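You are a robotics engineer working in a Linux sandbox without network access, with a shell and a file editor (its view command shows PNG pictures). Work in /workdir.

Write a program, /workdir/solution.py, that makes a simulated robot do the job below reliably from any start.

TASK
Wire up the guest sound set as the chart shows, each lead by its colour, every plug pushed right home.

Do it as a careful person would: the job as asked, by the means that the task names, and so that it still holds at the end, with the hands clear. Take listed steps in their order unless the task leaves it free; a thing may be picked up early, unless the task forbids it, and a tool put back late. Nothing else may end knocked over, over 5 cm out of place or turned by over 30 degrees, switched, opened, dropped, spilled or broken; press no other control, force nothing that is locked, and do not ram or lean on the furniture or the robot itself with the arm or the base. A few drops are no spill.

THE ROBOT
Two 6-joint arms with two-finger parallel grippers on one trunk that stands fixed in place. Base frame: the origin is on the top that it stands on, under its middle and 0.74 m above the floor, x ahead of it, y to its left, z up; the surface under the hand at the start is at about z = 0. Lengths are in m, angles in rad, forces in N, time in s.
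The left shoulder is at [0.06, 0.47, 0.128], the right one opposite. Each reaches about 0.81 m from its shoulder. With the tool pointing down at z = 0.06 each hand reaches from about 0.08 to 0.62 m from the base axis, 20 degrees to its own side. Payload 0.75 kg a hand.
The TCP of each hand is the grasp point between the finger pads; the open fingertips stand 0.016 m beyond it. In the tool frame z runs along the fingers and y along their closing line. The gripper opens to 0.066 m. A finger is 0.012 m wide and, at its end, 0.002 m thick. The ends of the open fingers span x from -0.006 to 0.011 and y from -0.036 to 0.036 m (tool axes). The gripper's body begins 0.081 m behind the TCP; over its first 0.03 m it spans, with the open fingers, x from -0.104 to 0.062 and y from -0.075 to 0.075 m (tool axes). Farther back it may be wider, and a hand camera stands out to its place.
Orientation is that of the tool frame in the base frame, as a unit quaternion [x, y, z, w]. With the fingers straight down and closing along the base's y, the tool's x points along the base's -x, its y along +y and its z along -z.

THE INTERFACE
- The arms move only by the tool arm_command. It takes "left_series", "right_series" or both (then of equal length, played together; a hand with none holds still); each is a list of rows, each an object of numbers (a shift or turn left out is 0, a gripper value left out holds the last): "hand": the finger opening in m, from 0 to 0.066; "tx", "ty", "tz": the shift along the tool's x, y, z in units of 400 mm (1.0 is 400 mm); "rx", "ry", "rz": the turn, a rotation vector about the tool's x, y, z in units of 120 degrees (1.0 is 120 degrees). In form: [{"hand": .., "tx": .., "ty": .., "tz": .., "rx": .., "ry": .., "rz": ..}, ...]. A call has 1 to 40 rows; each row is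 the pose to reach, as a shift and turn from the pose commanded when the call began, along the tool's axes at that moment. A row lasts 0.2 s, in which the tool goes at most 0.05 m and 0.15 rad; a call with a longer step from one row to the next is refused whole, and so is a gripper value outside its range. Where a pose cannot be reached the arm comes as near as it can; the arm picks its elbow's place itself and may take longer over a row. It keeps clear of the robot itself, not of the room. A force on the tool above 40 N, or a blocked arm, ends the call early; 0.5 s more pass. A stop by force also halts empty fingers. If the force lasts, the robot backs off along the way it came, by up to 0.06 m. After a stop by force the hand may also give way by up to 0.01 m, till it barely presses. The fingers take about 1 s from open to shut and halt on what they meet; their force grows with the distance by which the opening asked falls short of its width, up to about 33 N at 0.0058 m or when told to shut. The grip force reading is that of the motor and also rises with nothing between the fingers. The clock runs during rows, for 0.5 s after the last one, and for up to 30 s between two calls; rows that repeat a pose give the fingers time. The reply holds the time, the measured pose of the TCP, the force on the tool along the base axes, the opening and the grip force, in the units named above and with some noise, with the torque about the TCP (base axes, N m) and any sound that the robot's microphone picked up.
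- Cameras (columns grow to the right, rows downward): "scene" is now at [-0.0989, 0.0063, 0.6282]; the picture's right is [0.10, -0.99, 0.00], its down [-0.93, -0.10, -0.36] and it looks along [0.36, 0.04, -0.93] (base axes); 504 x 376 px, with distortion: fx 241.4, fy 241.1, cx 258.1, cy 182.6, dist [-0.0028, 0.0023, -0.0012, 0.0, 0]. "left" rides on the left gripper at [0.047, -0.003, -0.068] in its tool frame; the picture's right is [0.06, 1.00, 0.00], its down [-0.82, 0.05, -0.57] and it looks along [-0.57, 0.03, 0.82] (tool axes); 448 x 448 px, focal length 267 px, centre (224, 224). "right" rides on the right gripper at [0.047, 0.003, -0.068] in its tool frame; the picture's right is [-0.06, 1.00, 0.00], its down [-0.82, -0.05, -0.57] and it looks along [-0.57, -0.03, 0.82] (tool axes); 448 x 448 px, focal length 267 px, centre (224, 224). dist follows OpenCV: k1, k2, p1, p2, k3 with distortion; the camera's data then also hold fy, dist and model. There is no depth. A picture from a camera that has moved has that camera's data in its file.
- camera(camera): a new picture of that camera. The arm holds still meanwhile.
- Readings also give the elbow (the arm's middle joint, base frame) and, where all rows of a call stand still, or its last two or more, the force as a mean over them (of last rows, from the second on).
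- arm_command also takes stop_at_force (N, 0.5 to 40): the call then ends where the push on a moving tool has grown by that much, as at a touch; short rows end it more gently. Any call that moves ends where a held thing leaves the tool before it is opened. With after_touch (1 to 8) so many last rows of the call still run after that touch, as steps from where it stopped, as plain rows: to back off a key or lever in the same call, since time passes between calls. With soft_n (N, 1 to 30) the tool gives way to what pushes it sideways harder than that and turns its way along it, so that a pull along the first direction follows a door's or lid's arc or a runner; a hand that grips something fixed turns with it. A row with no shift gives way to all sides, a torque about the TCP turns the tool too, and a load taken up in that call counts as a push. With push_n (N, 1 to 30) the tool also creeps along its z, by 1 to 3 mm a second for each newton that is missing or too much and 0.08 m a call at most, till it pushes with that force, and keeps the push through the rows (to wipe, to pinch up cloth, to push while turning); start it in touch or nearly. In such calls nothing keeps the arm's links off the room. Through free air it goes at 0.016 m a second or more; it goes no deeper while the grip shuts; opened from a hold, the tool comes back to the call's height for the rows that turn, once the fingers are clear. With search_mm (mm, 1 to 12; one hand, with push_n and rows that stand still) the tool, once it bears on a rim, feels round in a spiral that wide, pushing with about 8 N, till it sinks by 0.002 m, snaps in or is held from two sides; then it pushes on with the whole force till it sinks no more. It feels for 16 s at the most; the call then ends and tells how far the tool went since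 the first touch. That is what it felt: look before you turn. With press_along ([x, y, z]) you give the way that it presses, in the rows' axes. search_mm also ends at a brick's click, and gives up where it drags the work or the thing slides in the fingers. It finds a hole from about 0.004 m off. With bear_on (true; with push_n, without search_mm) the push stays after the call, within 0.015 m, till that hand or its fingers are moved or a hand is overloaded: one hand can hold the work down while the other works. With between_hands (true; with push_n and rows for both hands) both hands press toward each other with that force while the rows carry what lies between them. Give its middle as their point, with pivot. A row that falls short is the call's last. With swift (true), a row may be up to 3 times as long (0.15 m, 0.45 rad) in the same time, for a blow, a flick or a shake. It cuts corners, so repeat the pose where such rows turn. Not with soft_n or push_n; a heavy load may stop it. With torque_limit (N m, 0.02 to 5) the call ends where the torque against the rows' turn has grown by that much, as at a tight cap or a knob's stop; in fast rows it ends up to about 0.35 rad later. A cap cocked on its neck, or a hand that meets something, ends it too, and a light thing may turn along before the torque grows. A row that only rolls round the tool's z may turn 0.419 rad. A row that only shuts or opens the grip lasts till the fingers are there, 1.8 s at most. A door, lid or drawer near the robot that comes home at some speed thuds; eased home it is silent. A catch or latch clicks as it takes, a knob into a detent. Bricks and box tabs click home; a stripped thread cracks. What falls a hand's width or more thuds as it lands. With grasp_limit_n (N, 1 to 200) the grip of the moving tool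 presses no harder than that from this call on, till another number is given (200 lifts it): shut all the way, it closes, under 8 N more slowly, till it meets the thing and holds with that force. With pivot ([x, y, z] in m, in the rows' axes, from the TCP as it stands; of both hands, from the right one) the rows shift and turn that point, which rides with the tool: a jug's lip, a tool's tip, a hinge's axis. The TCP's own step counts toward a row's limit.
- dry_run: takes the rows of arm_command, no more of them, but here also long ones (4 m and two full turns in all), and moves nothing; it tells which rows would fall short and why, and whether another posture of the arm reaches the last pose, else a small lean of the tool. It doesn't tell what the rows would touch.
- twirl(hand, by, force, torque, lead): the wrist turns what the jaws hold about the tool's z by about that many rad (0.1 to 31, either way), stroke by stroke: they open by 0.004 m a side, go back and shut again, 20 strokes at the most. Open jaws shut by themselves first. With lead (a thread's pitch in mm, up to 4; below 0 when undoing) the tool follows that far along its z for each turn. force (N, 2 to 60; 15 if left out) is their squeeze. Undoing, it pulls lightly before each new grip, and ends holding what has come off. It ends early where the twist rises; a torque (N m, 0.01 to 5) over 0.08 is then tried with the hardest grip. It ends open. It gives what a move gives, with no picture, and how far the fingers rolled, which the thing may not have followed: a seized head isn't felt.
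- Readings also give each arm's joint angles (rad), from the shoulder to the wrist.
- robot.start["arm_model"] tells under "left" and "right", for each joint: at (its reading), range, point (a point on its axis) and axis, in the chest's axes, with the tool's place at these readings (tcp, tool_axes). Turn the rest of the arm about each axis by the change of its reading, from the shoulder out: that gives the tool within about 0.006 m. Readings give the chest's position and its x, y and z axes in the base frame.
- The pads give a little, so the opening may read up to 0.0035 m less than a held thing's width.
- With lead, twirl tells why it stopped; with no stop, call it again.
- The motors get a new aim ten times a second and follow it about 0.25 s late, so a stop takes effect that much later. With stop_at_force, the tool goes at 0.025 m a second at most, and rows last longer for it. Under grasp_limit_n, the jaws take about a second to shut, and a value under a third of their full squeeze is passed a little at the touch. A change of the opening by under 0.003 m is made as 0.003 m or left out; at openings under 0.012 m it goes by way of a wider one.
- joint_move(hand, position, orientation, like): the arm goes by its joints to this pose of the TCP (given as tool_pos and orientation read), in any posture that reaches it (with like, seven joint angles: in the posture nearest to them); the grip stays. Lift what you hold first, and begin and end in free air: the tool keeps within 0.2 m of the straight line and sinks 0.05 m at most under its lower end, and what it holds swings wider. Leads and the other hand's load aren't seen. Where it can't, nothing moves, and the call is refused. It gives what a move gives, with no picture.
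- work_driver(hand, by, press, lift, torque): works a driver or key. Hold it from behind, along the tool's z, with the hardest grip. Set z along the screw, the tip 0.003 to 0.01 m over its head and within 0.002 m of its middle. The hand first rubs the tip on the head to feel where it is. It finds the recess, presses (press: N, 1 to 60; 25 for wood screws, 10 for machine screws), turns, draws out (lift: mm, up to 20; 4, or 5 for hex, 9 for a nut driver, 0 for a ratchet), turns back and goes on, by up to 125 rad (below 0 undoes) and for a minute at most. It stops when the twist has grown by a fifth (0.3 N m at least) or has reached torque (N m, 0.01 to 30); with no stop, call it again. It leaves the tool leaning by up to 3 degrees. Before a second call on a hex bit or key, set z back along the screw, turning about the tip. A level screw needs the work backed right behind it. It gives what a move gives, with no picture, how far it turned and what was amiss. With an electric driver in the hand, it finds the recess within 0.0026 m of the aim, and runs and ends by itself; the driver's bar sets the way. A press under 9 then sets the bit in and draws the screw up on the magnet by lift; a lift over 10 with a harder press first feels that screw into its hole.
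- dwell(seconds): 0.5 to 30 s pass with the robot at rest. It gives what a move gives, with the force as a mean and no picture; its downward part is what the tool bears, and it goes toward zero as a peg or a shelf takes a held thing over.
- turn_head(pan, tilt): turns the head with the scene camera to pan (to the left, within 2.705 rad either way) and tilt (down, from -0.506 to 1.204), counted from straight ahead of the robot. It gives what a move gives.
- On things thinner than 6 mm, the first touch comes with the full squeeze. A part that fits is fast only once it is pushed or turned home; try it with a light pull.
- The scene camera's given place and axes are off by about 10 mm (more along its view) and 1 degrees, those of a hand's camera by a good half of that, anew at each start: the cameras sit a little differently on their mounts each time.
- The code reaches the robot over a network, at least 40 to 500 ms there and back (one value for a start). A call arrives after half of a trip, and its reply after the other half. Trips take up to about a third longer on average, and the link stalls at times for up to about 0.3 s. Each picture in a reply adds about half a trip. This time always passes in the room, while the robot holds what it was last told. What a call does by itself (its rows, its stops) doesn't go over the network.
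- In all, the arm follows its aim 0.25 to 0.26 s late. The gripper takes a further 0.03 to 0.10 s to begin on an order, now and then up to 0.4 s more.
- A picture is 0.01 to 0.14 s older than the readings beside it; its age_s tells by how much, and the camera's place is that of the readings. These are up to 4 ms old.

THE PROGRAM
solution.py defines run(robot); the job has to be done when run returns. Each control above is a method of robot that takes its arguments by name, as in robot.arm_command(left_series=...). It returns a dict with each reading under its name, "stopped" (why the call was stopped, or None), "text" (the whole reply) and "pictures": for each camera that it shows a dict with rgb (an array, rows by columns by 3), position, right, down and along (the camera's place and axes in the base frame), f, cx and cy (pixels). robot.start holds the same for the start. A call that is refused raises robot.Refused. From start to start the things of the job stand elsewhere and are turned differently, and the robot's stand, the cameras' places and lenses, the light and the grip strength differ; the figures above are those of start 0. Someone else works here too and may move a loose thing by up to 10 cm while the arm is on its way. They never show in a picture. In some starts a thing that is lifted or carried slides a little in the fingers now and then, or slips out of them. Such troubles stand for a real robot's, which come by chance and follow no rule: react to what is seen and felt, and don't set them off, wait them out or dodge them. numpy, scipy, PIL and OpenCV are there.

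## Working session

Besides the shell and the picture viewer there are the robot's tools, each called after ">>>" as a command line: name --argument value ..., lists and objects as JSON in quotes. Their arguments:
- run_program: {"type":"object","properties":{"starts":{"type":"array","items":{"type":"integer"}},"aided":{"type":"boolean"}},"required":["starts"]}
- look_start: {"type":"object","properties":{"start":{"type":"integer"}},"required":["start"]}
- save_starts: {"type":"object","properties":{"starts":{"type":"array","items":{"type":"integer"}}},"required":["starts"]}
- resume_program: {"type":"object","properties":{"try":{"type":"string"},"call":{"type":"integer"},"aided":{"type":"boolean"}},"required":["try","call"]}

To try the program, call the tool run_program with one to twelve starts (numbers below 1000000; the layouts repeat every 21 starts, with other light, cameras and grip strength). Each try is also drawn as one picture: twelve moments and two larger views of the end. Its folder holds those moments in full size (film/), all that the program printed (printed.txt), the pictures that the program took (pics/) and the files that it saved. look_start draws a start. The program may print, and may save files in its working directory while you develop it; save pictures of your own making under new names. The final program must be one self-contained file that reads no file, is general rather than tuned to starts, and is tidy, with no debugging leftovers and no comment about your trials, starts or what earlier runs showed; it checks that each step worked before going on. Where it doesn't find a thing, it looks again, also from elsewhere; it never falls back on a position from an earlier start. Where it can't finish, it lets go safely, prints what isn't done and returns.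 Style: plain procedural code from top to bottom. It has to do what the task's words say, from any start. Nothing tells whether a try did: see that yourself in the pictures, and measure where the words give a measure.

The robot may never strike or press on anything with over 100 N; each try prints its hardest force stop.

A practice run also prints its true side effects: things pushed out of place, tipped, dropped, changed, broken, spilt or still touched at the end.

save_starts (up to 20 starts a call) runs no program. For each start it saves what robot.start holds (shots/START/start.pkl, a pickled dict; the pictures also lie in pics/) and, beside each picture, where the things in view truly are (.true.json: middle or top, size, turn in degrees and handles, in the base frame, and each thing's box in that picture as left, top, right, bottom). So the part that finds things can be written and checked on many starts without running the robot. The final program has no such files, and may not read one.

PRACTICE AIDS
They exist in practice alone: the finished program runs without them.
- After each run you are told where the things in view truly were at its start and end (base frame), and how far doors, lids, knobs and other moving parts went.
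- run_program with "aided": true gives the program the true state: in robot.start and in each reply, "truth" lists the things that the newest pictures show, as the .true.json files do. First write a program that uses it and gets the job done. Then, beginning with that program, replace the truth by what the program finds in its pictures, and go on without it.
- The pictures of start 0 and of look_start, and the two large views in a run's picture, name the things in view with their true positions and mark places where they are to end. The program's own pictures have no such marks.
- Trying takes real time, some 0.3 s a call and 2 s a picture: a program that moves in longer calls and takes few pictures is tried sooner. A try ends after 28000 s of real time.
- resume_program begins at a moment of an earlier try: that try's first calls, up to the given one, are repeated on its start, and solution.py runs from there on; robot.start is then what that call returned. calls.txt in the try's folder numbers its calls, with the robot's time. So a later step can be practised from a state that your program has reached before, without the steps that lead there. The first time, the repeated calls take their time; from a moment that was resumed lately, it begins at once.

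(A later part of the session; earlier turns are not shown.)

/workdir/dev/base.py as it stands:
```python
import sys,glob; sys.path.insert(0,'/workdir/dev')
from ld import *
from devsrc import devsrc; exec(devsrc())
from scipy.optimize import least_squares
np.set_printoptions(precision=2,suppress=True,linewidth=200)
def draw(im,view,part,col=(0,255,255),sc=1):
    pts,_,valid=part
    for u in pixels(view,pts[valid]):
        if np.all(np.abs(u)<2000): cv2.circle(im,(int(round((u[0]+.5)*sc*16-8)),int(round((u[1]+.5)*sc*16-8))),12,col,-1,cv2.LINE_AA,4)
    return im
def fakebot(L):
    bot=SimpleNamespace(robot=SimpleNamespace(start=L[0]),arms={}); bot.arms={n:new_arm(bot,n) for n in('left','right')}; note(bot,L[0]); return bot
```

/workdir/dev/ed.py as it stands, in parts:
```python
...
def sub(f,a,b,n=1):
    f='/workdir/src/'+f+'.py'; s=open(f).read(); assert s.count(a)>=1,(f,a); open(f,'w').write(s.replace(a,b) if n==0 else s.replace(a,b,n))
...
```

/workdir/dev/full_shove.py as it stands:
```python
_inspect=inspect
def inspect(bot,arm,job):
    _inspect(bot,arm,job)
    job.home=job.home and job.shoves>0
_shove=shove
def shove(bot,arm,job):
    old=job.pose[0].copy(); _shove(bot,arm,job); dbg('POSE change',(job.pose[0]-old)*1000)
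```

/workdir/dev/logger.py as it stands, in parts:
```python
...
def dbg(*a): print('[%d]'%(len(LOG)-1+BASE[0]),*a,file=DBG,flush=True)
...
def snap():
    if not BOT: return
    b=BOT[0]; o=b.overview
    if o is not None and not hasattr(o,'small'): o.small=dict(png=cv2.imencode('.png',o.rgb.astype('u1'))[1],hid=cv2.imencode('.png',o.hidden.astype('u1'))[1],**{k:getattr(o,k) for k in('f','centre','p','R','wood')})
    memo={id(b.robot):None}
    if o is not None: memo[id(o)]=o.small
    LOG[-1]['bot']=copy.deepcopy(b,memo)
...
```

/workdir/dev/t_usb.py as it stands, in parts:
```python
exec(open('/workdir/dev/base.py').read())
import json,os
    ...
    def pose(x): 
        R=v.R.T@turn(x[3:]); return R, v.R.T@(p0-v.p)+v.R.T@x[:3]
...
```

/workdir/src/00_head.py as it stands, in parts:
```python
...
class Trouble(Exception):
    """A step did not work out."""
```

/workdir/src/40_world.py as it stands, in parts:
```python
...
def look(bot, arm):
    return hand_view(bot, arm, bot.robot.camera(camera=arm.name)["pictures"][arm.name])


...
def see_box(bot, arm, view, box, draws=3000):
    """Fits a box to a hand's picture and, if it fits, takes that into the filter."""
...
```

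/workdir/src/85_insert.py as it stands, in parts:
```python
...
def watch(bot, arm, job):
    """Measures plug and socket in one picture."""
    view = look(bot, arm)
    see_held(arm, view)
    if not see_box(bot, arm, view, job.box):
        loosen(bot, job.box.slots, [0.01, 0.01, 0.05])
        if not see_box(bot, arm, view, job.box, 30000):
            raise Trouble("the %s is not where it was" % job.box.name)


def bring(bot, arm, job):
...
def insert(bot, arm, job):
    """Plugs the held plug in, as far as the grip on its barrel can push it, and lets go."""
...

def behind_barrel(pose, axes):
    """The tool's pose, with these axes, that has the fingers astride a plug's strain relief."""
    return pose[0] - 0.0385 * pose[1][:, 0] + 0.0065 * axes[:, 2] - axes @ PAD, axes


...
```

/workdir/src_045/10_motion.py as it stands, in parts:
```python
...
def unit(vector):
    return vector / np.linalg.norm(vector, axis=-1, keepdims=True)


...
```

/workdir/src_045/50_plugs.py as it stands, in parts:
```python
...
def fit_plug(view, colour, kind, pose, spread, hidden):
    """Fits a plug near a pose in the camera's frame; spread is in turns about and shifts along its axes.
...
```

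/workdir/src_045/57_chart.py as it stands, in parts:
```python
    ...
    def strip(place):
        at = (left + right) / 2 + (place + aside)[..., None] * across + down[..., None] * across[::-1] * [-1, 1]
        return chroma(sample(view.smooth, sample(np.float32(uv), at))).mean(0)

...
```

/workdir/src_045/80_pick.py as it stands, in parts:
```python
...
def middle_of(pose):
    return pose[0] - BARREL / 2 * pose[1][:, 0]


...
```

```bash
cd /workdir; for d in runs/049_*; do echo == $d $(cat $d/printed.txt); grep -E "TROUBLE|STOP|NO ROUTE|REFUSED|CRASH" $d/dbg.txt | cut -c1-130; grep -E "POSE change" $d/dbg.txt | sed 's/.*POSE change//' | tr '\n' ' '; echo; grep INSPECT $d/dbg.txt | tail -8 | awk '{for(i=1;i<=NF;i++) if($i=="out") printf "%s ", $(i+1)}'; echo; done; grep -E "purple|SHOVE" runs/049_start910013/dbg.txt | grep -E "INSPECT|SHOVE"; grep -A24 "SHOVE" runs/049_start910013/dbg.txt | grep -B3 -A22 "see_box field" | cut -c1-150 | head -50
```

```text
== runs/049_start900004
[36] STOP stopped in row 2 (left hand): the arm was blocked (hand on something outside); the commanded pose is now the m
[264] STOP stopped in row 2 (left hand): the arm was blocked; the commanded pose is now the measured one
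[323] STOP stopped in row 2 (left hand): the arm was blocked; the commanded pose is now the measured one
[515] STOP stopped in row 2 (right hand): the arm was blocked; the commanded pose is now the measured one
 [ 3.   0.  -1.8]  [ 0.4 -0.1  0.1]  [ 0.8 -0.1  0.1]  [ 0.9 -0.1 -0.2]  [-0.6  0.5 -1.9]  [-0.8  0.2  0.9]  [-0.5  0.1  0.5]  [-0.8  0.   0.4] 
-0.5 -0.2 -0.2 -0.2 0.1 -0.3 -0.1 0.4 
== runs/049_start900009
[42] STOP stopped in row 2 (left hand): the arm was blocked (hand on something outside); the commanded pose is now the m
[281] STOP stopped in row 2 (left hand): the arm was blocked; the commanded pose is now the measured one
[343] STOP stopped in row 2 (left hand): the arm was blocked; the commanded pose is now the measured one
[543] STOP stopped in row 2 (right hand): the arm was blocked; the commanded pose is now the measured one
[602] STOP stopped in row 2 (right hand): the arm was blocked; the commanded pose is now the measured one
 [ 2.9  0.6 -1.7]  [-0.6 -0.2  1. ]  [-1.6  0.   1.2]  [-0.7 -0.1  1. ]  [-2.3  2.4 -1. ]  [-0.8 -0.1  0.8]  [-2.2  0.1  1.4]  [-1.  -0.   0.6] 
-0.5 -0.5 0.1 -0.0 0.1 -0.4 0.1 0.6 
== runs/049_start910013
[37] STOP stopped in row 2 (left hand): the arm was blocked (hand on something outside); the commanded pose is now the m
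[295] STOP stopped in row 2 (left hand): the arm was blocked; the commanded pose is now the measured one
[363] STOP stopped in row 2 (left hand): the arm was blocked; the commanded pose is now the measured one
[612] STOP stopped in row 2 (right hand): the arm was blocked; the commanded pose is now the measured one
 [ 2.7 -0.  -1.7]  [-0.  -0.1  0.6]  [-0.7  0.1  0.7]  [ 0.2 -0.   0.4]  [-1.7 -1.6 -0.4]  [-1.1  0.1  0.8]  [-1.5  0.   1.2]  [-1.  -0.1 -1. ] 
-0.7 -0.5 -0.2 -0.3 1.0 -0.4 -0.1 0.9 
== runs/049_start910014
[277] STOP stopped in row 2 (left hand): the arm was blocked; the commanded pose is now the measured one
[478] STOP stopped in row 2 (right hand): the arm was blocked; the commanded pose is now the measured one
[548] STOP stopped in row 2 (right hand): the arm was blocked; the commanded pose is now the measured one
[604] STOP stopped in row 2 (right hand): the arm was blocked; the commanded pose is now the measured one
 [ 3.7  0.5 -2.1]  [-0.6  0.1  0.8]  [-1.7 -0.3  1.5]  [-0.6  0.   0.8]  [-0.7  0.1 -0.8]  [-0.6  0.1  1. ]  [-1.5  0.1  1.1]  [-1.2  0.1  0.7] 
-0.3 -0.1 -0.1 -0.1 -0.1 -0.4 -0.1 0.5 
== runs/049_start910015
[35] STOP stopped in row 2 (left hand): the arm was blocked (hand on something outside); the commanded pose is now the m
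[318] STOP stopped in row 2 (left hand): the arm was blocked; the commanded pose is now the measured one
[346] STOP stopped in row 2 (left hand): the arm was blocked; the commanded pose is now the measured one
[408] STOP stopped in row 2 (left hand): the arm was blocked; the commanded pose is now the measured one
[596] STOP stopped in row 2 (right hand): the arm was blocked; the commanded pose is now the measured one
[675] STOP stopped in row 2 (right hand): the arm was blocked; the commanded pose is now the measured one
 [ 3.1  1.3 -2.6]  [-0.1 -0.1  0.5]  [-1.2 -0.2  1.1]  [-0.2  0.   0.6]  [-0.9  0.5 -0.7]  [-1.1  0.   1. ]  [-1.   0.1  0.9]  [-0.8  0.3  0.6] 
-0.4 0.3 -0.1 -0.2 0.3 -0.2 -0.1 0.6 
== runs/049_start910016
[40] STOP stopped in row 1 (left hand): the arm was blocked (hand on something outside); the commanded pose is now the m
[297] STOP stopped in row 2 (left hand): the arm was blocked; the commanded pose is now the measured one
[558] STOP stopped in row 2 (right hand): the arm was blocked; the commanded pose is now the measured one
[615] STOP stopped in row 2 (right hand): the arm was blocked; the commanded pose is now the measured one
 [ 3.9  0.9 -2.3]  [-0.5 -0.2  0.8]  [-1.3 -0.6  1.3]  [-0.8 -0.1  0.9]  [-0.8  0.9 -0.3]  [-0.7  0.2  0.8]  [-0.7  0.1  0.6]  [-0.4 -0.   0.4] 
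-0.4 -0.3 0.1 -0.1 0.5 -0.3 -0.0 0.6 
[125] SHOVE
[210] SHOVE
[280] SHOVE
[349] SHOVE
[371] INSPECT purple field recorder False out 4.5 (0, 62) [] []
[409] INSPECT purple field recorder True out 1.0 (44, 44) [] []
[409] SHOVE
[428] INSPECT purple field recorder True out 1.2 (62, 62) [] []
[477] SHOVE
[539] SHOVE
[563] INSPECT purple audio interface False out 4.5 (0, 62) [] []
[596] INSPECT purple audio interface True out 0.1 (62, 62) [] []
[596] SHOVE
[617] INSPECT purple audio interface True out 0.8 (62, 62) [] []
[629] INSPECT purple field recorder True out 1.0 (62, 62) [] []
[635] INSPECT purple audio interface True out 0.9 (62, 62) [] []
[368] see_box audio interface True ((50, 58), (27, 27), (0, 0)) 1.0 [323.    3.8  -0.4]
[368] INSPECT yellow audio interface True out -0.3 (66, 66) [] []
[368] CONNECT purple field recorder
[371] see_box field recorder True ((74, 80), (28, 28), (16, 16)) 1.6 [ 321.7 -320.3   -3.8]
[371] INSPECT purple field recorder False out 4.5 (0, 62) [] []
[374]  find [('1.24', '[154.7 -91.4   5.6] h67 p0'), ('1.23', '[115.7 -74.9   5.6] h67 p0'), ('0.56', '[ 128.  -145.3    5.6] h-120 p0')]
--
[409] SHOVE
[411] see_box field recorder False ((13, 15), (3, 3), (0, 0)) 0.9 [ 325.5 -325.9   -0.6]
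[414]   settled [-0.9 -0.2 -1.1] [1.7 0.6 2.6]
[415]   closed st -37.3 dep 7.2 tilt 19.3 yaw -0.0 roll 0.0 gap 5.7
[416]     push 0 tip [ 5.1 -0.2 -1.6] pad [-0.2 -1.6] rot [7.9 0.1 0.1] F [-4.3 -2.  -1. ]
[417]     push 3 tip [ 5.2 -0.2 -1.2] pad [-0.3 -1. ] rot [7.8 0.3 0.1] F [-5.2 -1.2 -1.8]
[418]     push 6 tip [ 5.7 -0.7 -1. ] pad [-0.7 -0.9] rot [7.7 0.1 0. ] F [-13.8  -3.2   1.5]
[419]     push 8 tip [ 5.5 -0.8 -1.6] pad [-0.8 -1.5] rot [7.6 0.2 0. ] F [-16.8  -1.4   2.2]
[420]     push 12 tip [ 5.6 -0.8 -1.6] pad [-0.9 -1.5] rot [7.6 0.2 0.1] F [-18.2  -4.6  -0.2]
[421]     push 14 tip [ 5.6 -0.6 -2. ] pad [-0.7 -1.9] rot [7.5 0.4 0.2] F [-26.2  -5.2   2.4]
[422]     push 17 tip [ 5.7 -0.4 -2.4] pad [-0.6 -2.2] rot [7.5 0.5 0.2] F [-28.2  -3.7   2.7]
[423]     push 20 tip [ 6.  -0.9 -2.3] pad [-0.9 -2.1] rot [7.4 0.4 0.1] F [-32.5  -7.5   4.8]
[424]     back [-1.7 -1.2  3.6] [ 2. -2.  0. -3.  2.  0.]
[424]   relaxed [-1.7 -1.2  3.6] [ 2. -2.  0. -3.  2.  0.] [ 285.8 -327.9   37.8]
[424]   THRUST False
[426] POSE change [-1.7 -1.6 -0.4]
[428] see_box field recorder True ((75, 76), (2, 3), (0, 0)) 2.1 [ 325.  -327.8   -0.7]
[428] INSPECT purple field recorder True out 1.2 (62, 62) [] []
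[428] CONNECT blue headphone amp
[430] see_box headphone amp True ((71, 74), (28, 28), (12, 12)) 0.8 [ 321.  -166.2    0.8]
[430] INSPECT blue headphone amp False out 15.0 (0, 66) [] []
[432]  find [('1.19', '[ 257.6 -128.2    6.9] h105 p0'), ('1.16', '[ 217.1 -141.7    6.9] h105 p0'), ('0.62', '[ 229.  -201.1    6.9] h-83 p0'), ('0.6
[432]   lying [ 257.9 -129.     2.5] h108 p-2 (66, 66)
[432]   lying [ 216.6 -143.     2.2] h108 p-2 (66, 66)
[432] SEEK blue headphone amp [ 257.9 -129.     2.5] h108 p-2
--
[477] SHOVE
[479] see_box headphone amp True ((11, 16), (19, 19), (0, 0)) 1.3 [ 320.4 -167.1    0.1]
[482]   settled [-0.5 -1.9 -1.2] [-0.8 -1.7 -0.7]
[483]   closed st -36.7 dep 7.6 tilt 20.5 yaw 0.0 roll 0.0 gap 5.9
[484]     push 0 tip [27.  -0.2  0.3] pad [-0.6  0.9] rot [-8.4  0.7  0.6] F [-5.9 -5.2 -0.5]
[485]     push 2 tip [26.9  0.2  0.1] pad [-0.4  0.8] rot [-8.4  0.7  0.7] F [-8.7 -5.1  2.5]
[486]     push 6 tip [26.9  0.2  0.1] pad [-0.4  0.8] rot [-8.4  0.7  0.7] F [-9.9 -0.7  3.2]
[487]     push 9 tip [26.9  0.2  0.1] pad [-0.4  0.8] rot [-8.4  0.7  0.7] F [-13.4  -4.9   0.7]
[488] HEARD snap
[488]     push 12 tip [29.9  0.2  1. ] pad [-0.4  1.3] rot [-8.2  0.3  0.8] F [-14.8  -3.3   0.4]
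[489]     push 12 tip [29.9  0.5  0.9] pad [-0.3  1.3] rot [-8.3  0.3  1.1] F [-18.   -3.7   0.4]
[490]     back [ 1.5  0.6 -1.5] [ 0.  0.  0.  0.  0. -1.]
[490]   relaxed [ 1.5  0.6 -1.5] [ 0.  0.  0.  0.  0. -1.] [ 283.7 -166.5   41.2]
--
[561] CONNECT purple audio interface
[563] see_box audio interface True ((53, 62), (35, 35), (16, 16)) 0.7 [326.2   7.6  -0.1]
[563] INSPECT purple audio interface False out 4.5 (0, 62) [] []
```

```bash
cd /workdir; python3 - <<'E'
import glob,re
for d in sorted(glob.glob('runs/049_*')):
    L=open(d+'/dbg.txt').read().splitlines(); print(d)
    for i,l in enumerate(L):
        if 'SHOVE' in l:
            pre=[x for x in L[:i] if 'THRUST' in x][-1].split()[-1]
            rest=L[i:]; j=[k for k,x in enumerate(rest) if 'INSPECT' in x][0]; seg=rest[:j+1]
            cl=[x for x in seg if 'closed' in x][0]; sb=[x for x in seg if 'see_box' in x][0]
            ps=[float(re.search(r'tip \[\s*(\S+)',x).group(1)) for x in seg if ' push ' in x]
            th=[x for x in seg if 'THRUST' in x][0].split()[-1]
            print('  ',l.split()[0],' '.join(L[i-1].split()[2:5]).ljust(24),'snap',pre[0],'out',re.search(r'out (\S+)',L[i-1]).group(1),'| box',('True' in sb)*1,re.search(r'st .*? dep \S+',cl).group(0),cl.split()[-1],'tip %.1f..%.1f'%(ps[0],ps[-1]),'snap',th[0],'out',re.search(r'out (\S+)',seg[-1]).group(1))
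E
python3 dev/show.py 049_start900009 4 2.2 crop 130 130 330 330 $(grep -A1 SHOVE runs/049_start900009/dbg.txt | grep see_box | sed 's/^\[\([0-9]*\)\].*/\1/')
```

```text
runs/049_start900004
   [126] yellow jingle player     snap T out -1.1 | box 1 st -35.5 dep 6.0 10.6 tip 18.8..19.3 snap F out -0.9
   [184] red mic preamp           snap T out -0.5 | box 1 st -35.2 dep 4.4 6.0 tip 29.3..29.7 snap F out -0.2
   [249] red audio interface      snap T out -0.4 | box 1 st -36.0 dep 6.3 6.0 tip 29.7..30.0 snap F out -0.3
   [307] yellow audio interface   snap T out -0.3 | box 1 st -37.1 dep 5.9 6.0 tip 14.9..15.0 snap F out -0.3
   [368] purple field recorder    snap T out 0.6 | box 0 st -37.4 dep 6.8 6.2 tip 8.0..8.7 snap F out 0.8
   [431] blue headphone amp       snap T out -0.6 | box 1 st -36.6 dep 6.7 6.0 tip 29.9..31.2 snap F out -0.1
   [500] blue audio interface     snap T out -0.3 | box 1 st -37.0 dep 10.5 5.3 tip 29.8..30.6 snap F out -0.3
   [562] purple audio interface   snap T out 0.2 | box 1 st -36.6 dep 6.4 5.5 tip 7.4..9.2 snap F out 0.3
runs/049_start900009
   [136] yellow jingle player     snap T out -0.7 | box 0 st -36.4 dep 5.6 6.1 tip 17.3..17.4 snap F out -0.5
   [200] red mic preamp           snap T out -0.8 | box 1 st -36.7 dep 6.3 5.8 tip 30.4..31.9 snap F out -0.5
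   [266] red audio interface      snap T out -0.5 | box 1 st -37.7 dep 6.3 5.5 tip 30.0..31.1 snap F out 0.0
   [328] yellow audio interface   snap T out -0.3 | box 1 st -35.3 dep 7.0 6.2 tip 13.2..13.0 snap F out 0.2
   [392] purple field recorder    snap T out 0.3 | box 0 st -34.6 dep 3.1 16.9 tip 7.2..14.3 snap F out 0.2
   [468] blue headphone amp       snap F out 1.1 | box 1 st -36.9 dep 6.8 5.8 tip 27.3..29.0 snap T out -0.3
   [528] blue audio interface     snap T out -0.3 | box 1 st -34.9 dep 2.7 2.8 tip 27.7..28.6 snap F out 0.2
   [588] purple audio interface   snap T out -0.0 | box 1 st -35.2 dep 5.7 11.4 tip 7.9..8.2 snap F out 0.3
runs/049_start910013
   [125] yellow jingle player     snap T out -1.3 | box 1 st -35.5 dep 5.7 6.0 tip 16.3..16.6 snap F out -1.4
   [210] red mic preamp           snap T out -0.7 | box 1 st -37.1 dep 7.2 5.4 tip 29.4..30.9 snap F out -0.6
   [280] red audio interface      snap T out -0.4 | box 1 st -37.0 dep 7.2 5.5 tip 29.6..30.0 snap F out -0.2
   [349] yellow audio interface   snap T out 0.1 | box 1 st -35.7 dep 7.1 6.2 tip 13.7..14.4 snap F out -0.3
   [409] purple field recorder    snap T out 1.0 | box 0 st -37.3 dep 7.2 5.7 tip 5.1..6.0 snap F out 1.2
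   [477] blue headphone amp       snap F out 2.1 | box 1 st -36.7 dep 7.6 5.9 tip 27.0..29.9 snap T out -0.4
   [539] blue audio interface     snap T out -0.4 | box 1 st -36.3 dep 6.4 5.7 tip 28.6..28.3 snap F out -0.1
   [596] purple audio interface   snap T out 0.1 | box 0 st -35.3 dep 6.1 11.6 tip 7.9..8.1 snap F out 0.8
runs/049_start910014
   [130] yellow jingle player     snap T out -1.2 | box 0 st -36.2 dep 6.5 6.3 tip 17.2..17.4 snap F out -1.1
   [196] red mic preamp           snap T out -0.8 | box 1 st -37.2 dep 7.4 5.5 tip 30.0..32.5 snap F out -0.2
   [262] red audio interface      snap T out -0.7 | box 1 st -36.8 dep 6.1 5.5 tip 28.5..29.7 snap F out -0.3
   [341] yellow audio interface   snap T out -0.4 | box 1 st -36.1 dep 5.5 6.0 tip 13.7..14.1 snap F out 0.1
   [398] purple field recorder    snap T out 0.1 | box 0 st -36.0 dep 6.1 6.0 tip 7.5..8.2 snap F out 0.1
   [463] blue headphone amp       snap T out -0.6 | box 1 st -35.7 dep 6.4 5.7 tip 29.4..29.9 snap F out -0.2
   [535] blue audio interface     snap T out -0.5 | box 1 st -35.0 dep 5.9 6.0 tip 28.0..27.8 snap F out -0.1
   [590] purple audio interface   snap T out -0.0 | box 1 st -35.9 dep 4.3 6.0 tip 7.6..8.0 snap F out 0.3
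runs/049_start910015
   [123] yellow jingle player     snap T out -0.7 | box 0 st -37.1 dep 5.6 6.1 tip 17.1..16.9 snap F out -0.8
   [236] red mic preamp           snap T out -0.4 | box 1 st -36.4 dep 6.8 6.1 tip 30.8..30.8 snap F out -0.3
   [333] red audio interface      snap T out -0.5 | box 1 st -35.9 dep 6.7 5.8 tip 28.9..29.0 snap F out -0.3
   [394] yellow audio interface   snap T out -0.4 | box 1 st -35.6 dep 5.9 6.1 tip 13.7..13.7 snap F out -0.1
   [451] purple field recorder    snap T out -0.0 | box 0 st -36.0 dep 5.9 11.3 tip 7.6..9.0 snap F out 0.5
   [516] blue headphone amp       snap T out -0.7 | box 1 st -35.8 dep 4.6 6.1 tip 29.5..29.8 snap F out -0.2
   [581] blue audio interface     snap T out -0.5 | box 1 st -36.9 dep 6.8 5.8 tip 29.1..29.4 snap F out -0.1
   [660] purple audio interface   snap T out 0.1 | box 1 st -35.8 dep 5.4 11.6 tip 7.5..7.8 snap F out 0.5
runs/049_start910016
   [131] yellow jingle player     snap T out -0.6 | box 0 st -37.1 dep 7.1 6.2 tip 17.5..17.3 snap F out -0.8
   [216] red mic preamp           snap T out -0.8 | box 1 st -36.0 dep 5.9 5.9 tip 30.1..30.8 snap F out -0.2
   [282] red audio interface      snap T out -0.5 | box 1 st -35.8 dep 7.2 5.8 tip 28.0..28.2 snap F out -0.1
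   [343] yellow audio interface   snap T out -0.5 | box 1 st -37.2 dep 6.4 5.9 tip 13.7..14.6 snap F out -0.2
   [404] purple field recorder    snap T out 0.6 | box 0 st -36.1 dep 7.0 11.5 tip 7.4..8.4 snap F out 1.0
   [470] blue headphone amp       snap T out -0.6 | box 1 st -36.9 dep 6.7 5.8 tip 30.2..30.5 snap F out -0.3
   [544] blue audio interface     snap T out -0.2 | box 1 st -37.3 dep 6.6 5.6 tip 29.3..30.1 snap F out 0.0
   [600] purple audio interface   snap T out -0.3 | box 1 st -34.9 dep 5.4 11.4 tip 7.7..8.1 snap F out 0.6
```

View /workdir/view/m.png

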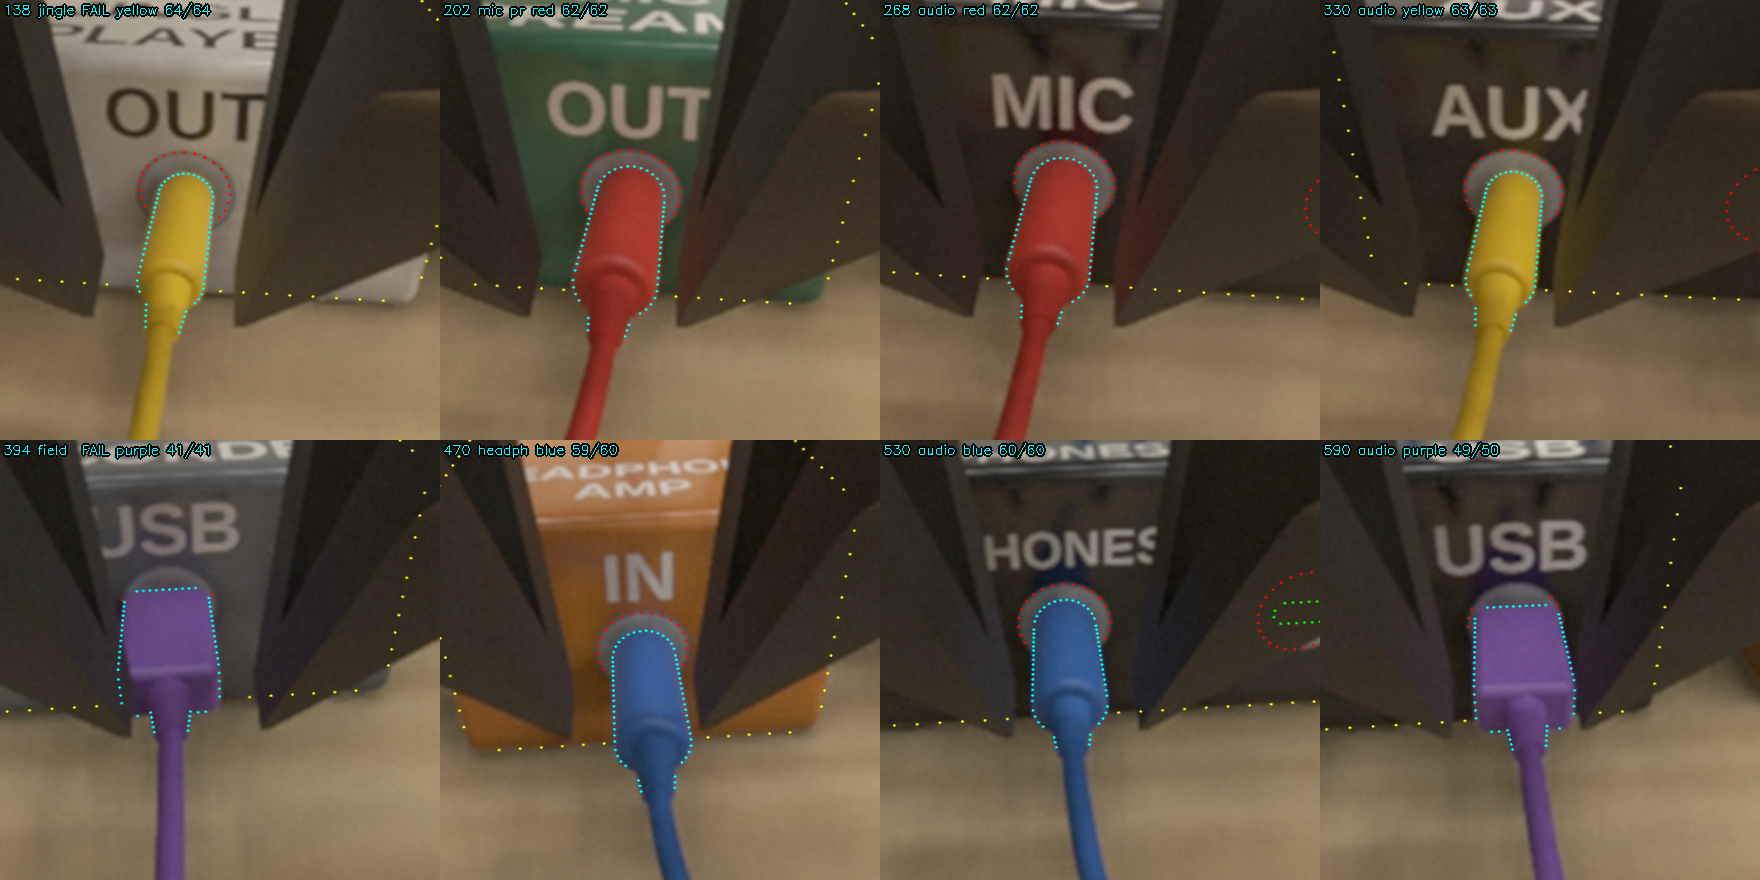

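```bash
cd /workdir; python3 - <<'E'
import glob,re,collections
import numpy as np
S=collections.defaultdict(list); n=0
for d in sorted(glob.glob('runs/0[34]*')):
    if int(d[5:8])<33: continue
    try: L=open(d+'/dbg.txt').read().splitlines()
    except: continue
    if not any('CHART' in l for l in L): continue
    n+=1
    cur=None; snap=collections.defaultdict(int); hist=collections.defaultdict(list)
    for l in L:
        w=l.split()
        if len(w)<2: continue
        if w[1]=='CONNECT': cur=(w[2],w[3])
        if 'HEARD' in l and 'snap' in l: snap[cur]+=1; hist[cur].append('SNAP')
        if w[1]=='SHOVE': hist[cur].append('shove')
        if w[1]=='INSPECT' and 'True' in l:
            o=float(re.search(r'out (\S+)',l).group(1)); k=(w[2],w[3]); hist[k].append(o)
            S[(k,snap[k]>0)].append(o)
    for k,h in hist.items():
        if k and snap[k]!=1: print(d,k,h)
print(n)
for k in sorted(S): v=np.array(S[k]); print(k,len(v),np.round(np.percentile(v,[0,5,50,95,100]),1))
E
```

```text
92
(('blue', 'audio'), True) 203 [-0.7 -0.5 -0.2 -0.   0.2]
(('blue', 'headphone'), False) 4 [ 1.1  1.2  3.4 13.6 15.2]
(('blue', 'headphone'), True) 203 [-0.9 -0.7 -0.4  0.   0.4]
(('purple', 'audio'), True) 198 [-0.4 -0.2  0.2  0.6  1.4]
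(('purple', 'field'), True) 217 [-0.6 -0.2  0.2  1.2  3.2]
(('red', 'audio'), True) 204 [-0.8 -0.6 -0.2  0.1  0.9]
(('red', 'mic'), False) 3 [ 3.3  4.  10.  12.2 12.5]
(('red', 'mic'), True) 205 [-1.  -0.8 -0.4  0.5  1. ]
(('yellow', 'audio'), True) 201 [-0.6 -0.5 -0.3  0.   0.2]
(('yellow', 'jingle'), False) 2 [2.9 3.  3.5 4.  4.1]
(('yellow', 'jingle'), True) 207 [-2.3 -1.3 -0.6  0.   1.6]
```

```bash
cd /workdir; python3 - <<'E'
import glob,re,collections
for d in sorted(glob.glob('runs/0[34]*')):
    if int(d[5:8])<33 or d[5:8]=='049': continue
    try: L=open(d+'/dbg.txt').read().splitlines()
    except: continue
    if not any('CHART' in l for l in L): continue
    cur=None; hist=collections.defaultdict(list)
    for l in L:
        w=l.split()
        if len(w)<2: continue
        if w[1]=='CONNECT': cur=(w[2],w[3])
        if 'HEARD' in l and 'snap' in l: hist[cur].append('SNAP')
        if w[1]=='SHOVE': hist[cur].append('shove')
        if w[1]=='INSPECT' and 'True' in l: hist[(w[2],w[3])].append(float(re.search(r'out (\S+)',l).group(1)))
    for k,h in hist.items():
        if 'shove' in h or any(isinstance(x,float) and x>(0.7 if k[0]=='purple' else 0.4) for x in h): print(d[5:],k,*h[:14])
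E
```

```text
033_start1009 ('yellow', 'jingle') SNAP 1.2 shove 0.4 0.2
033_start807 ('red', 'audio') SNAP 0.8 0.9
034_start1413 ('purple', 'audio') SNAP 1.4 shove 0.1 0.4
034_start1615 ('purple', 'field') SNAP 1.3 shove 0.5 0.3
034_start1918 ('red', 'audio') SNAP 0.2 0.7
034_start2019 ('red', 'mic') SNAP 0.8 1.0
034_start2221 ('red', 'mic') SNAP 0.3 0.6
034_start2437 ('yellow', 'jingle') SNAP -0.8 1.6 1.2 1.1
036_start5084 ('purple', 'field') SNAP 0.9 0.1
036_start5084 ('blue', 'headphone') 15.2 shove SNAP -0.4 -0.6
036_start5149 ('yellow', 'jingle') SNAP 0.0 0.7 shove -0.4
036_start5192 ('red', 'mic') SNAP 0.4 0.5 0.5 0.6
036_start5235 ('yellow', 'jingle') 4.1 shove SNAP -0.9 -0.6
036_start5343 ('red', 'mic') SNAP 0.8 shove -0.4 -0.3
036_start5537 ('red', 'mic') SNAP 0.3 0.6
036_start5602 ('red', 'mic') SNAP 0.5 0.7 0.6 0.5
038_start7599 ('yellow', 'jingle') 2.9 shove SNAP -0.9 -0.1
041_start8120 ('red', 'mic') 12.5 shove SNAP -0.6 -0.3
041_start8322 ('blue', 'headphone') 4.7 shove SNAP -0.1 0.4
044_start228463 ('red', 'mic') 3.3 shove SNAP -0.6 -0.4
044_start506018 ('red', 'mic') 10.0 shove SNAP -0.5 -0.3
046_start635207 ('purple', 'field') SNAP 1.1 shove 0.7 0.3
047_start900001 ('purple', 'audio') SNAP 0.7 shove 0.1 0.3
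047_start900004 ('purple', 'field') SNAP 0.8 shove 2.5 shove 3.2 shove 1.5 1.0 shove 1.2 1.3 shove 1.1
047_start900004 ('purple', 'audio') SNAP 0.3 0.5 0.6 0.7 shove 0.3 0.2
```

```bash
cd /workdir; sed -i 's/pose\[0\] - 0.0385 \* pose\[1\]\[:, 0\]/pose[0] - (BARREL + RELIEF) * pose[1][:, 0]/' src/85_insert.py; grep -n "BARREL + RELIEF) \* pose" src/85_insert.py; dev/mk.sh dev/full_shove.py dev/full.py
cat > dev/t_shoves.py <<'E'
import glob,re,sys
for d in sorted(glob.glob('/workdir/runs/%s_*'%sys.argv[1])):
    L=open(d+'/dbg.txt').read().splitlines(); print(d,open(d+'/printed.txt').read().strip(),[l[:90] for l in L if re.search('TROUBLE|CRASH|REFUSED',l)])
    for i,l in enumerate(L):
        if 'SHOVE' in l:
            pre=[x for x in L[:i] if 'THRUST' in x][-1].split()[-1]
            rest=L[i:]; j=[k for k,x in enumerate(rest) if 'INSPECT' in x][0]; seg=rest[:j+1]
            try:
                cl=[x for x in seg if 'closed' in x][0]
                ps=[float(re.search(r'tip \[\s*(\S+)',x).group(1)) for x in seg if ' push ' in x]; fm=[x for x in seg if ' push ' in x][-1].split()[2]
                th=[x for x in seg if 'THRUST' in x][0].split()[-1]
                print('  ',' '.join(L[i-1].split()[2:4]).ljust(15),pre[0],re.search(r'out (\S+)',L[i-1]).group(1),'|',cl.split()[-1],'%.1f..%.1f'%(ps[0],ps[-1]),fm+'N',th[0],re.search(r'out (\S+)',seg[-1]).group(1))
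            except IndexError: print('  ',l,'incomplete')
E
```

```text
100:    return pose[0] - (BARREL + RELIEF) * pose[1][:, 0] + 0.0065 * axes[:, 2] - axes @ PAD, axes
```

>>> run_program --starts '[920017,920018,920019,920020,920021]'

```text
start 920017: the program ran to its end; ended at 787 s after 615 calls; force stops 0; side effects: none; picture: runs/050_start920017/film.png
truly, at the start (base frame, m): yellow lead middle [0.142, 0.188, 0.003]; yellow plug middle [0.189, 0.052, 0.006], turned -152.0 degrees; yellow plug middle [0.226, 0.071, 0.006], turned -152.0 degrees; red lead middle [0.345, 0.276, 0.003]; red plug middle [0.325, 0.126, 0.007], turned -180.0 degrees; red plug middle [0.367, 0.126, 0.007], turned -180.0 degrees; blue lead middle [0.314, -0.194, 0.003]; blue plug middle [0.352, -0.047, 0.007], turned -22.0 degrees; blue plug middle [0.391, -0.063, 0.007], turned -22.0 degrees; purple lead middle [0.192, -0.251, 0.003]; purple plug middle [0.232, -0.115, 0.006], turned -25.0 degrees; purple plug middle [0.27, -0.133, 0.006], turned -25.0 degrees; headphone amp middle [0.467, -0.172, 0.037], turned -90.0 degrees; mic preamp middle [0.464, 0.209, 0.037], turned -84.0 degrees; audio interface middle [0.48, 0.01, 0.039], turned -90.0 degrees; field recorder middle [0.458, -0.311, 0.031], turned -106.0 degrees
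truly, at the end (base frame, m): yellow lead middle [0.292, 0.224, 0.014]; yellow plug middle [0.418, 0.095, 0.03], turned -90.0 degrees; yellow plug middle [0.418, 0.353, 0.03], turned -90.0 degrees; red lead middle [0.282, 0.125, 0.012]; red plug middle [0.426, 0.04, 0.03], turned -90.0 degrees; red plug middle [0.426, 0.209, 0.03], turned -90.0 degrees; blue lead middle [0.281, -0.095, 0.013]; blue plug middle [0.426, -0.02, 0.03], turned -90.0 degrees; blue plug middle [0.426, -0.171, 0.03], turned -90.0 degrees; purple lead middle [0.291, -0.2, 0.012]; purple plug middle [0.415, -0.075, 0.029], turned -89.0 degrees; purple plug middle [0.416, -0.322, 0.03], turned -90.0 degrees; jingle player middle [0.481, 0.353, 0.032], turned -90.0 degrees; field recorder middle [0.481, -0.322, 0.031], turned -90.0 degrees; mic preamp middle [0.481, 0.21, 0.037], turned -90.0 degrees; headphone amp middle [0.481, -0.171, 0.037], turned -90.0 degrees

start 920018: the program ran to its end; ended at 813 s after 608 calls; force stops 0; side effects: none; picture: runs/050_start920018/film.png
truly, at the start (base frame, m): yellow lead middle [0.18, 0.202, 0.003]; yellow plug middle [0.175, 0.058, 0.006], turned -174.0 degrees; yellow plug middle [0.216, 0.063, 0.006], turned -174.0 degrees; red lead middle [0.309, 0.282, 0.003]; red plug middle [0.263, 0.137, 0.007], turned 170.0 degrees; red plug middle [0.304, 0.13, 0.007], turned 171.0 degrees; blue lead middle [0.308, -0.255, 0.003]; blue plug middle [0.271, -0.117, 0.007], turned 22.0 degrees; blue plug middle [0.31, -0.101, 0.007], turned 22.0 degrees; purple lead middle [0.162, -0.183, 0.003]; purple plug middle [0.152, -0.042, 0.006], turned -4.0 degrees; purple plug middle [0.193, -0.045, 0.006], turned -4.0 degrees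; mic preamp middle [0.403, 0.198, 0.037], turned -85.0 degrees; audio interface middle [0.424, 0.003, 0.039], turned -92.0 degrees; jingle player middle [0.426, 0.34, 0.032], turned -87.0 degrees; headphone amp middle [0.423, -0.184, 0.037], turned -87.0 degrees
truly, at the end (base frame, m): yellow lead middle [0.242, 0.207, 0.012]; yellow plug middle [0.368, 0.087, 0.03], turned -90.0 degrees; yellow plug middle [0.368, 0.341, 0.03], turned -90.0 degrees; red lead middle [0.241, 0.136, 0.014]; red plug middle [0.376, 0.031, 0.03], turned -90.0 degrees; red plug middle [0.376, 0.198, 0.03], turned -90.0 degrees; blue lead middle [0.24, -0.121, 0.014]; blue plug middle [0.376, -0.029, 0.03], turned -90.0 degrees; blue plug middle [0.376, -0.183, 0.03], turned -90.0 degrees; purple lead middle [0.239, -0.191, 0.012]; purple plug middle [0.365, -0.083, 0.03], turned -91.0 degrees; purple plug middle [0.365, -0.316, 0.03], turned -90.0 degrees; jingle player middle [0.431, 0.341, 0.032], turned -90.0 degrees; field recorder middle [0.431, -0.316, 0.031], turned -90.0 degrees; mic preamp middle [0.431, 0.198, 0.037], turned -90.0 degrees; headphone amp middle [0.431, -0.183, 0.037], turned -90.0 degrees

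start 920019: the program ran to its end; ended at 854 s after 645 calls; force stops 0; side effects: none; picture: runs/050_start920019/film.png
truly, at the start (base frame, m): yellow lead middle [0.204, 0.333, 0.003]; yellow plug middle [0.177, 0.191, 0.006], turned 178.0 degrees; yellow plug middle [0.219, 0.19, 0.006], turned 175.0 degrees; red lead middle [0.249, 0.237, 0.004]; red plug middle [0.275, 0.088, 0.007], turned -163.0 degrees; red plug middle [0.314, 0.101, 0.007], turned -157.0 degrees; blue lead middle [0.29, -0.211, 0.003]; blue plug middle [0.291, -0.059, 0.007], turned -8.0 degrees; blue plug middle [0.333, -0.065, 0.007], turned -8.0 degrees; purple lead middle [0.124, -0.144, 0.003]; purple plug middle [0.139, -0.003, 0.006], turned -15.0 degrees; purple plug middle [0.179, -0.014, 0.006], turned -14.0 degrees; mic preamp middle [0.386, 0.25, 0.037], turned -97.0 degrees; headphone amp middle [0.428, -0.134, 0.037], turned -92.0 degrees; audio interface middle [0.418, 0.06, 0.039], turned -90.0 degrees; jingle player middle [0.4, 0.393, 0.032], turned -67.0 degrees
truly, at the end (base frame, m): yellow lead middle [0.244, 0.266, 0.014]; yellow plug middle [0.368, 0.145, 0.03], turned -90.0 degrees; yellow plug middle [0.368, 0.407, 0.03], turned -89.0 degrees; red lead middle [0.249, 0.219, 0.013]; red plug middle [0.376, 0.09, 0.03], turned -90.0 degrees; red plug middle [0.376, 0.248, 0.03], turned -90.0 degrees; blue lead middle [0.232, -0.055, 0.012]; blue plug middle [0.376, 0.03, 0.03], turned -90.0 degrees; blue plug middle [0.376, -0.135, 0.03], turned -90.0 degrees; purple lead middle [0.242, -0.153, 0.014]; purple plug middle [0.365, -0.025, 0.03], turned -91.0 degrees; purple plug middle [0.366, -0.28, 0.03], turned -90.0 degrees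; jingle player middle [0.431, 0.407, 0.032], turned -90.0 degrees; field recorder middle [0.431, -0.28, 0.031], turned -90.0 degrees; mic preamp middle [0.431, 0.248, 0.037], turned -90.0 degrees; headphone amp middle [0.431, -0.135, 0.037], turned -90.0 degrees

start 920020: the program ran to its end; ended at 851 s after 650 calls; force stops 0; side effects: none; picture: runs/050_start920020/film.png
truly, at the start (base frame, m): yellow lead middle [0.128, 0.184, 0.003]; yellow plug middle [0.078, 0.049, 0.006], turned 168.0 degrees; yellow plug middle [0.119, 0.04, 0.006], turned 168.0 degrees; red lead middle [0.231, 0.249, 0.003]; red plug middle [0.223, 0.098, 0.007], turned -175.0 degrees; red plug middle [0.265, 0.101, 0.007], turned -175.0 degrees; blue lead middle [0.241, -0.229, 0.003]; blue plug middle [0.209, -0.08, 0.007], turned 4.0 degrees; blue plug middle [0.251, -0.077, 0.007], turned 4.0 degrees; purple lead middle [0.108, -0.174, 0.003]; purple plug middle [0.128, -0.034, 0.006], turned -16.0 degrees; purple plug middle [0.168, -0.046, 0.006], turned -16.0 degrees; headphone amp middle [0.356, -0.185, 0.037], turned -92.0 degrees; mic preamp middle [0.38, 0.205, 0.037], turned -90.0 degrees; audio interface middle [0.348, 0.017, 0.039], turned -87.0 degrees; wiring chart middle [0.538, -0.003, 0.139], turned -90.0 degrees
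truly, at the end (base frame, m): yellow lead middle [0.188, 0.218, 0.012]; yellow plug middle [0.318, 0.102, 0.03], turned -90.0 degrees; yellow plug middle [0.318, 0.335, 0.03], turned -90.0 degrees; red lead middle [0.184, 0.146, 0.013]; red plug middle [0.326, 0.047, 0.03], turned -90.0 degrees; red plug middle [0.326, 0.205, 0.03], turned -90.0 degrees; blue lead middle [0.191, -0.118, 0.014]; blue plug middle [0.326, -0.013, 0.03], turned -90.0 degrees; blue plug middle [0.326, -0.184, 0.03], turned -90.0 degrees; purple lead middle [0.191, -0.184, 0.012]; purple plug middle [0.315, -0.068, 0.029], turned -90.0 degrees; purple plug middle [0.316, -0.315, 0.03], turned -90.0 degrees; jingle player middle [0.381, 0.335, 0.032], turned -90.0 degrees; field recorder middle [0.381, -0.315, 0.031], turned -90.0 degrees; mic preamp middle [0.381, 0.205, 0.037], turned -90.0 degrees; headphone amp middle [0.381, -0.185, 0.037], turned -90.0 degrees

start 920021: the program ran to its end; ended at 820 s after 644 calls; force stops 0; side effects: none; picture: runs/050_start920021/film.png
truly, at the start (base frame, m): yellow lead middle [0.103, 0.204, 0.003]; yellow plug middle [0.1, 0.06, 0.006], turned -173.0 degrees; yellow plug middle [0.141, 0.065, 0.006], turned -173.0 degrees; red lead middle [0.26, 0.219, 0.003]; red plug middle [0.214, 0.074, 0.007], turned 171.0 degrees; red plug middle [0.255, 0.067, 0.007], turned 171.0 degrees; blue lead middle [0.235, -0.183, 0.004]; blue plug middle [0.2, -0.038, 0.007], turned 11.0 degrees; blue plug middle [0.242, -0.03, 0.007], turned 11.0 degrees; purple lead middle [0.191, -0.238, 0.003]; purple plug middle [0.11, -0.122, 0.006], turned 27.0 degrees; purple plug middle [0.147, -0.103, 0.006], turned 27.0 degrees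; mic preamp middle [0.358, 0.196, 0.037], turned -88.0 degrees; headphone amp middle [0.373, -0.182, 0.037], turned -86.0 degrees; audio interface middle [0.346, 0.008, 0.039], turned -96.0 degrees; field recorder middle [0.332, -0.312, 0.031], turned -88.0 degrees
truly, at the end (base frame, m): yellow lead middle [0.191, 0.207, 0.012]; yellow plug middle [0.318, 0.092, 0.03], turned -90.0 degrees; yellow plug middle [0.318, 0.336, 0.03], turned -90.0 degrees; red lead middle [0.19, 0.136, 0.014]; red plug middle [0.326, 0.037, 0.03], turned -90.0 degrees; red plug middle [0.326, 0.195, 0.03], turned -90.0 degrees; blue lead middle [0.181, -0.094, 0.013]; blue plug middle [0.326, -0.023, 0.03], turned -90.0 degrees; blue plug middle [0.326, -0.181, 0.03], turned -90.0 degrees; purple lead middle [0.189, -0.195, 0.012]; purple plug middle [0.315, -0.078, 0.03], turned -91.0 degrees; purple plug middle [0.315, -0.313, 0.03], turned -90.0 degrees; jingle player middle [0.381, 0.337, 0.032], turned -90.0 degrees; field recorder middle [0.381, -0.313, 0.031], turned -90.0 degrees; mic preamp middle [0.381, 0.195, 0.037], turned -90.0 degrees; headphone amp middle [0.381, -0.181, 0.037], turned -90.0 degrees
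```

```bash
cd /workdir; python3 dev/t_shoves.py 050
```

```text
/workdir/runs/050_start920017  []
   yellow jingle   T -1.4 | 5.2 16.8..19.1 21N F -1.3
   red mic         T -0.5 | 5.7 30.1..31.6 23N F -0.2
   red audio       T -0.3 | 5.2 27.9..31.3 23N F -0.2
   yellow audio    T -0.5 | 5.5 13.7..17.0 25N F -0.2
   purple field    T -0.0 | 5.2 8.4..12.7 19N F 0.5
   blue headphone  T -0.5 | 6.0 30.5..32.1 25N F -0.2
   blue audio      T -0.4 | 6.0 28.7..29.5 23N F 0.1
   purple audio    T 0.1 | 5.4 7.0..10.3 24N F 0.9
/workdir/runs/050_start920018  []
   yellow jingle   T -1.4 | 6.2 16.9..17.7 26N F -1.4
   red mic         T -0.7 | 5.9 29.3..31.2 29N F -0.5
   red audio       T -0.7 | 5.9 29.3..30.0 22N F -0.1
   yellow audio    T -0.1 | 5.5 13.1..14.4 24N F -0.2
   purple field    T 0.1 | 5.9 7.3..7.6 23N F 0.4
   blue headphone  T -0.9 | 2.3 30.5..32.7 22N F -0.2
   blue audio      T -0.6 | 5.9 28.4..29.0 23N F -0.1
   purple audio    T 0.1 | 5.5 7.6..8.9 27N F 0.4
/workdir/runs/050_start920019  []
   yellow jingle   T -1.2 | 5.8 17.2..18.6 24N F -1.2
   red mic         T -0.7 | 5.8 30.0..32.4 26N F -0.3
   red audio       T -0.5 | 5.8 29.1..30.3 26N F -0.2
   yellow audio    T -0.5 | 5.8 14.6..17.1 24N F -0.2
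   purple field    T -0.0 | 5.8 8.2..9.6 23N F 0.2
   blue headphone  T -0.7 | 5.8 30.0..31.4 28N F -0.4
   blue audio      T -0.4 | 5.8 29.5..29.4 20N F 0.1
   purple audio    T 0.1 | 5.4 7.0..6.9 22N F 1.6
   purple audio    F 1.5 | 5.4 6.6..8.0 24N F 0.6
/workdir/runs/050_start920020  []
   yellow jingle   T -1.1 | 10.7 19.7..19.7 0N F -1.3
   red mic         T -0.8 | 6.2 30.2..31.2 25N F -0.2
   red audio       T -0.5 | 5.5 30.6..30.4 23N F -0.1
   yellow audio    T -0.5 | 5.7 13.6..15.3 28N F -0.1
   purple field    T 0.2 | 5.5 7.5..10.1 28N F 0.1
   blue headphone  T -0.7 | 5.7 30.0..31.3 26N F -0.4
   blue audio      T -0.3 | 6.0 28.6..27.8 21N F 0.0
   purple audio    T 0.1 | 5.5 7.2..6.4 24N F 0.6
/workdir/runs/050_start920021  []
   yellow jingle   T -0.6 | 6.1 18.7..19.1 3N F -0.8
   red mic         T -0.7 | 5.9 30.2..32.1 28N F -0.3
   red audio       T -0.6 | 5.6 28.8..28.6 24N F -0.2
   yellow audio    T -0.3 | 5.9 13.9..14.4 27N F -0.2
   purple field    T 0.3 | 5.8 8.2..9.2 23N F 0.5
   blue headphone  T -0.7 | 5.8 30.1..30.2 26N F -0.4
   blue audio      T -0.3 | 5.4 29.4..29.9 24N F 0.2
   purple audio    T -0.3 | 5.8 8.0..9.7 24N F 0.4
```

```bash
cd /workdir; cat > /tmp/e.py <<'E'
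import sys; sys.path.insert(0,'/workdir/dev')
from ed import *
sub('85_insert','''    view = look(bot, arm)
    see_box(bot, arm, view, job.box)
    near = view.R.T @ (job.pose[0] - view.p), view.R.T @ job.pose[1]
    (t, R), share = fit_plug(view, job.colour, job.kind, near, np.array([0.02, 0.03, 0.03, 0.003, 0.002, 0.002]), view.hidden)
    if share < 0.6:
        raise Trouble("the %s plug is not under the fingers" % job.colour)
    job.pose = view.p + view.R @ t, view.R @ R
''','''    look_closer(bot, arm, job)
''')
sub('85_insert','''def behind_barrel(''','''def look_closer(bot, arm, job):
    """Corrects the place of a plug in its socket across the line of sight; its distance does not show well enough."""
    view = look(bot, arm)
    see_box(bot, arm, view, job.box)
    near = view.R.T @ (job.pose[0] - view.p), view.R.T @ job.pose[1]
    seen, share = fit_plug(view, job.colour, job.kind, near, np.array([0.02, 0.03, 0.03, 0.003, 0.002, 0.002]), view.hidden)
    if share < 0.6:
        raise Trouble("the %s plug is not under the fingers" % job.colour)
    miss, sight = middle_of(seen) - middle_of(near), unit(middle_of(seen))
    job.pose = job.pose[0] + view.R @ (miss - (miss @ sight) * sight), job.pose[1]


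def behind_barrel(''')
E
python3 /tmp/e.py; sed -n '/^def look_closer/,/^def inspect/p' src/85_insert.py; dev/mk.sh dev/full_shove.py dev/full.py
```

```text
def look_closer(bot, arm, job):
    """Corrects the place of a plug in its socket across the line of sight; its distance does not show well enough."""
    view = look(bot, arm)
    see_box(bot, arm, view, job.box)
    near = view.R.T @ (job.pose[0] - view.p), view.R.T @ job.pose[1]
    seen, share = fit_plug(view, job.colour, job.kind, near, np.array([0.02, 0.03, 0.03, 0.003, 0.002, 0.002]), view.hidden)
    if share < 0.6:
        raise Trouble("the %s plug is not under the fingers" % job.colour)
    miss, sight = middle_of(seen) - middle_of(near), unit(middle_of(seen))
    job.pose = job.pose[0] + view.R @ (miss - (miss @ sight) * sight), job.pose[1]


def behind_barrel(pose, axes):
    """The tool's pose, with these axes, that has the fingers astride a plug's strain relief."""
    return pose[0] - (BARREL + RELIEF) * pose[1][:, 0] + 0.0065 * axes[:, 2] - axes @ PAD, axes


def shove(bot, arm, job):
    """Pushes home a plug that stands out: shut on the strain relief, the fingers bear on the barrel's back."""
    way = socket_pose(bot, job.box, job.y)[1][:, 0]
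    goals = [behind_barrel(job.pose, tool_axes(heading_of(way), *angles)) for angles in leanings((20, 26), (0, 8, 16, 24))]
    ends = (backed_off(goal, 0.015) for goal in goals if posture(arm, (goal[0] + job.out * way, goal[1])) is not None)
    above = travel(bot, arm, ends, 0.02, 0.002)
    if above is None:
        raise Trouble("the %s hand has no free way to the %s" % (arm.name, job.box.name))
    look_closer(bot, arm, job)
    settle(bot, arm, behind_barrel(job.pose, above[1]))
    close_on(bot, arm, job, job.pose)
    job.roll = turn_of(socket_pose(bot, job.box, job.y)[1].T @ held_pose(bot, arm)[1])[0]
    push_in(bot, arm, job, 30, -np.inf)
    job.shoves += 1
    let_go(bot, arm)


def inspect(bot, arm, job):
```

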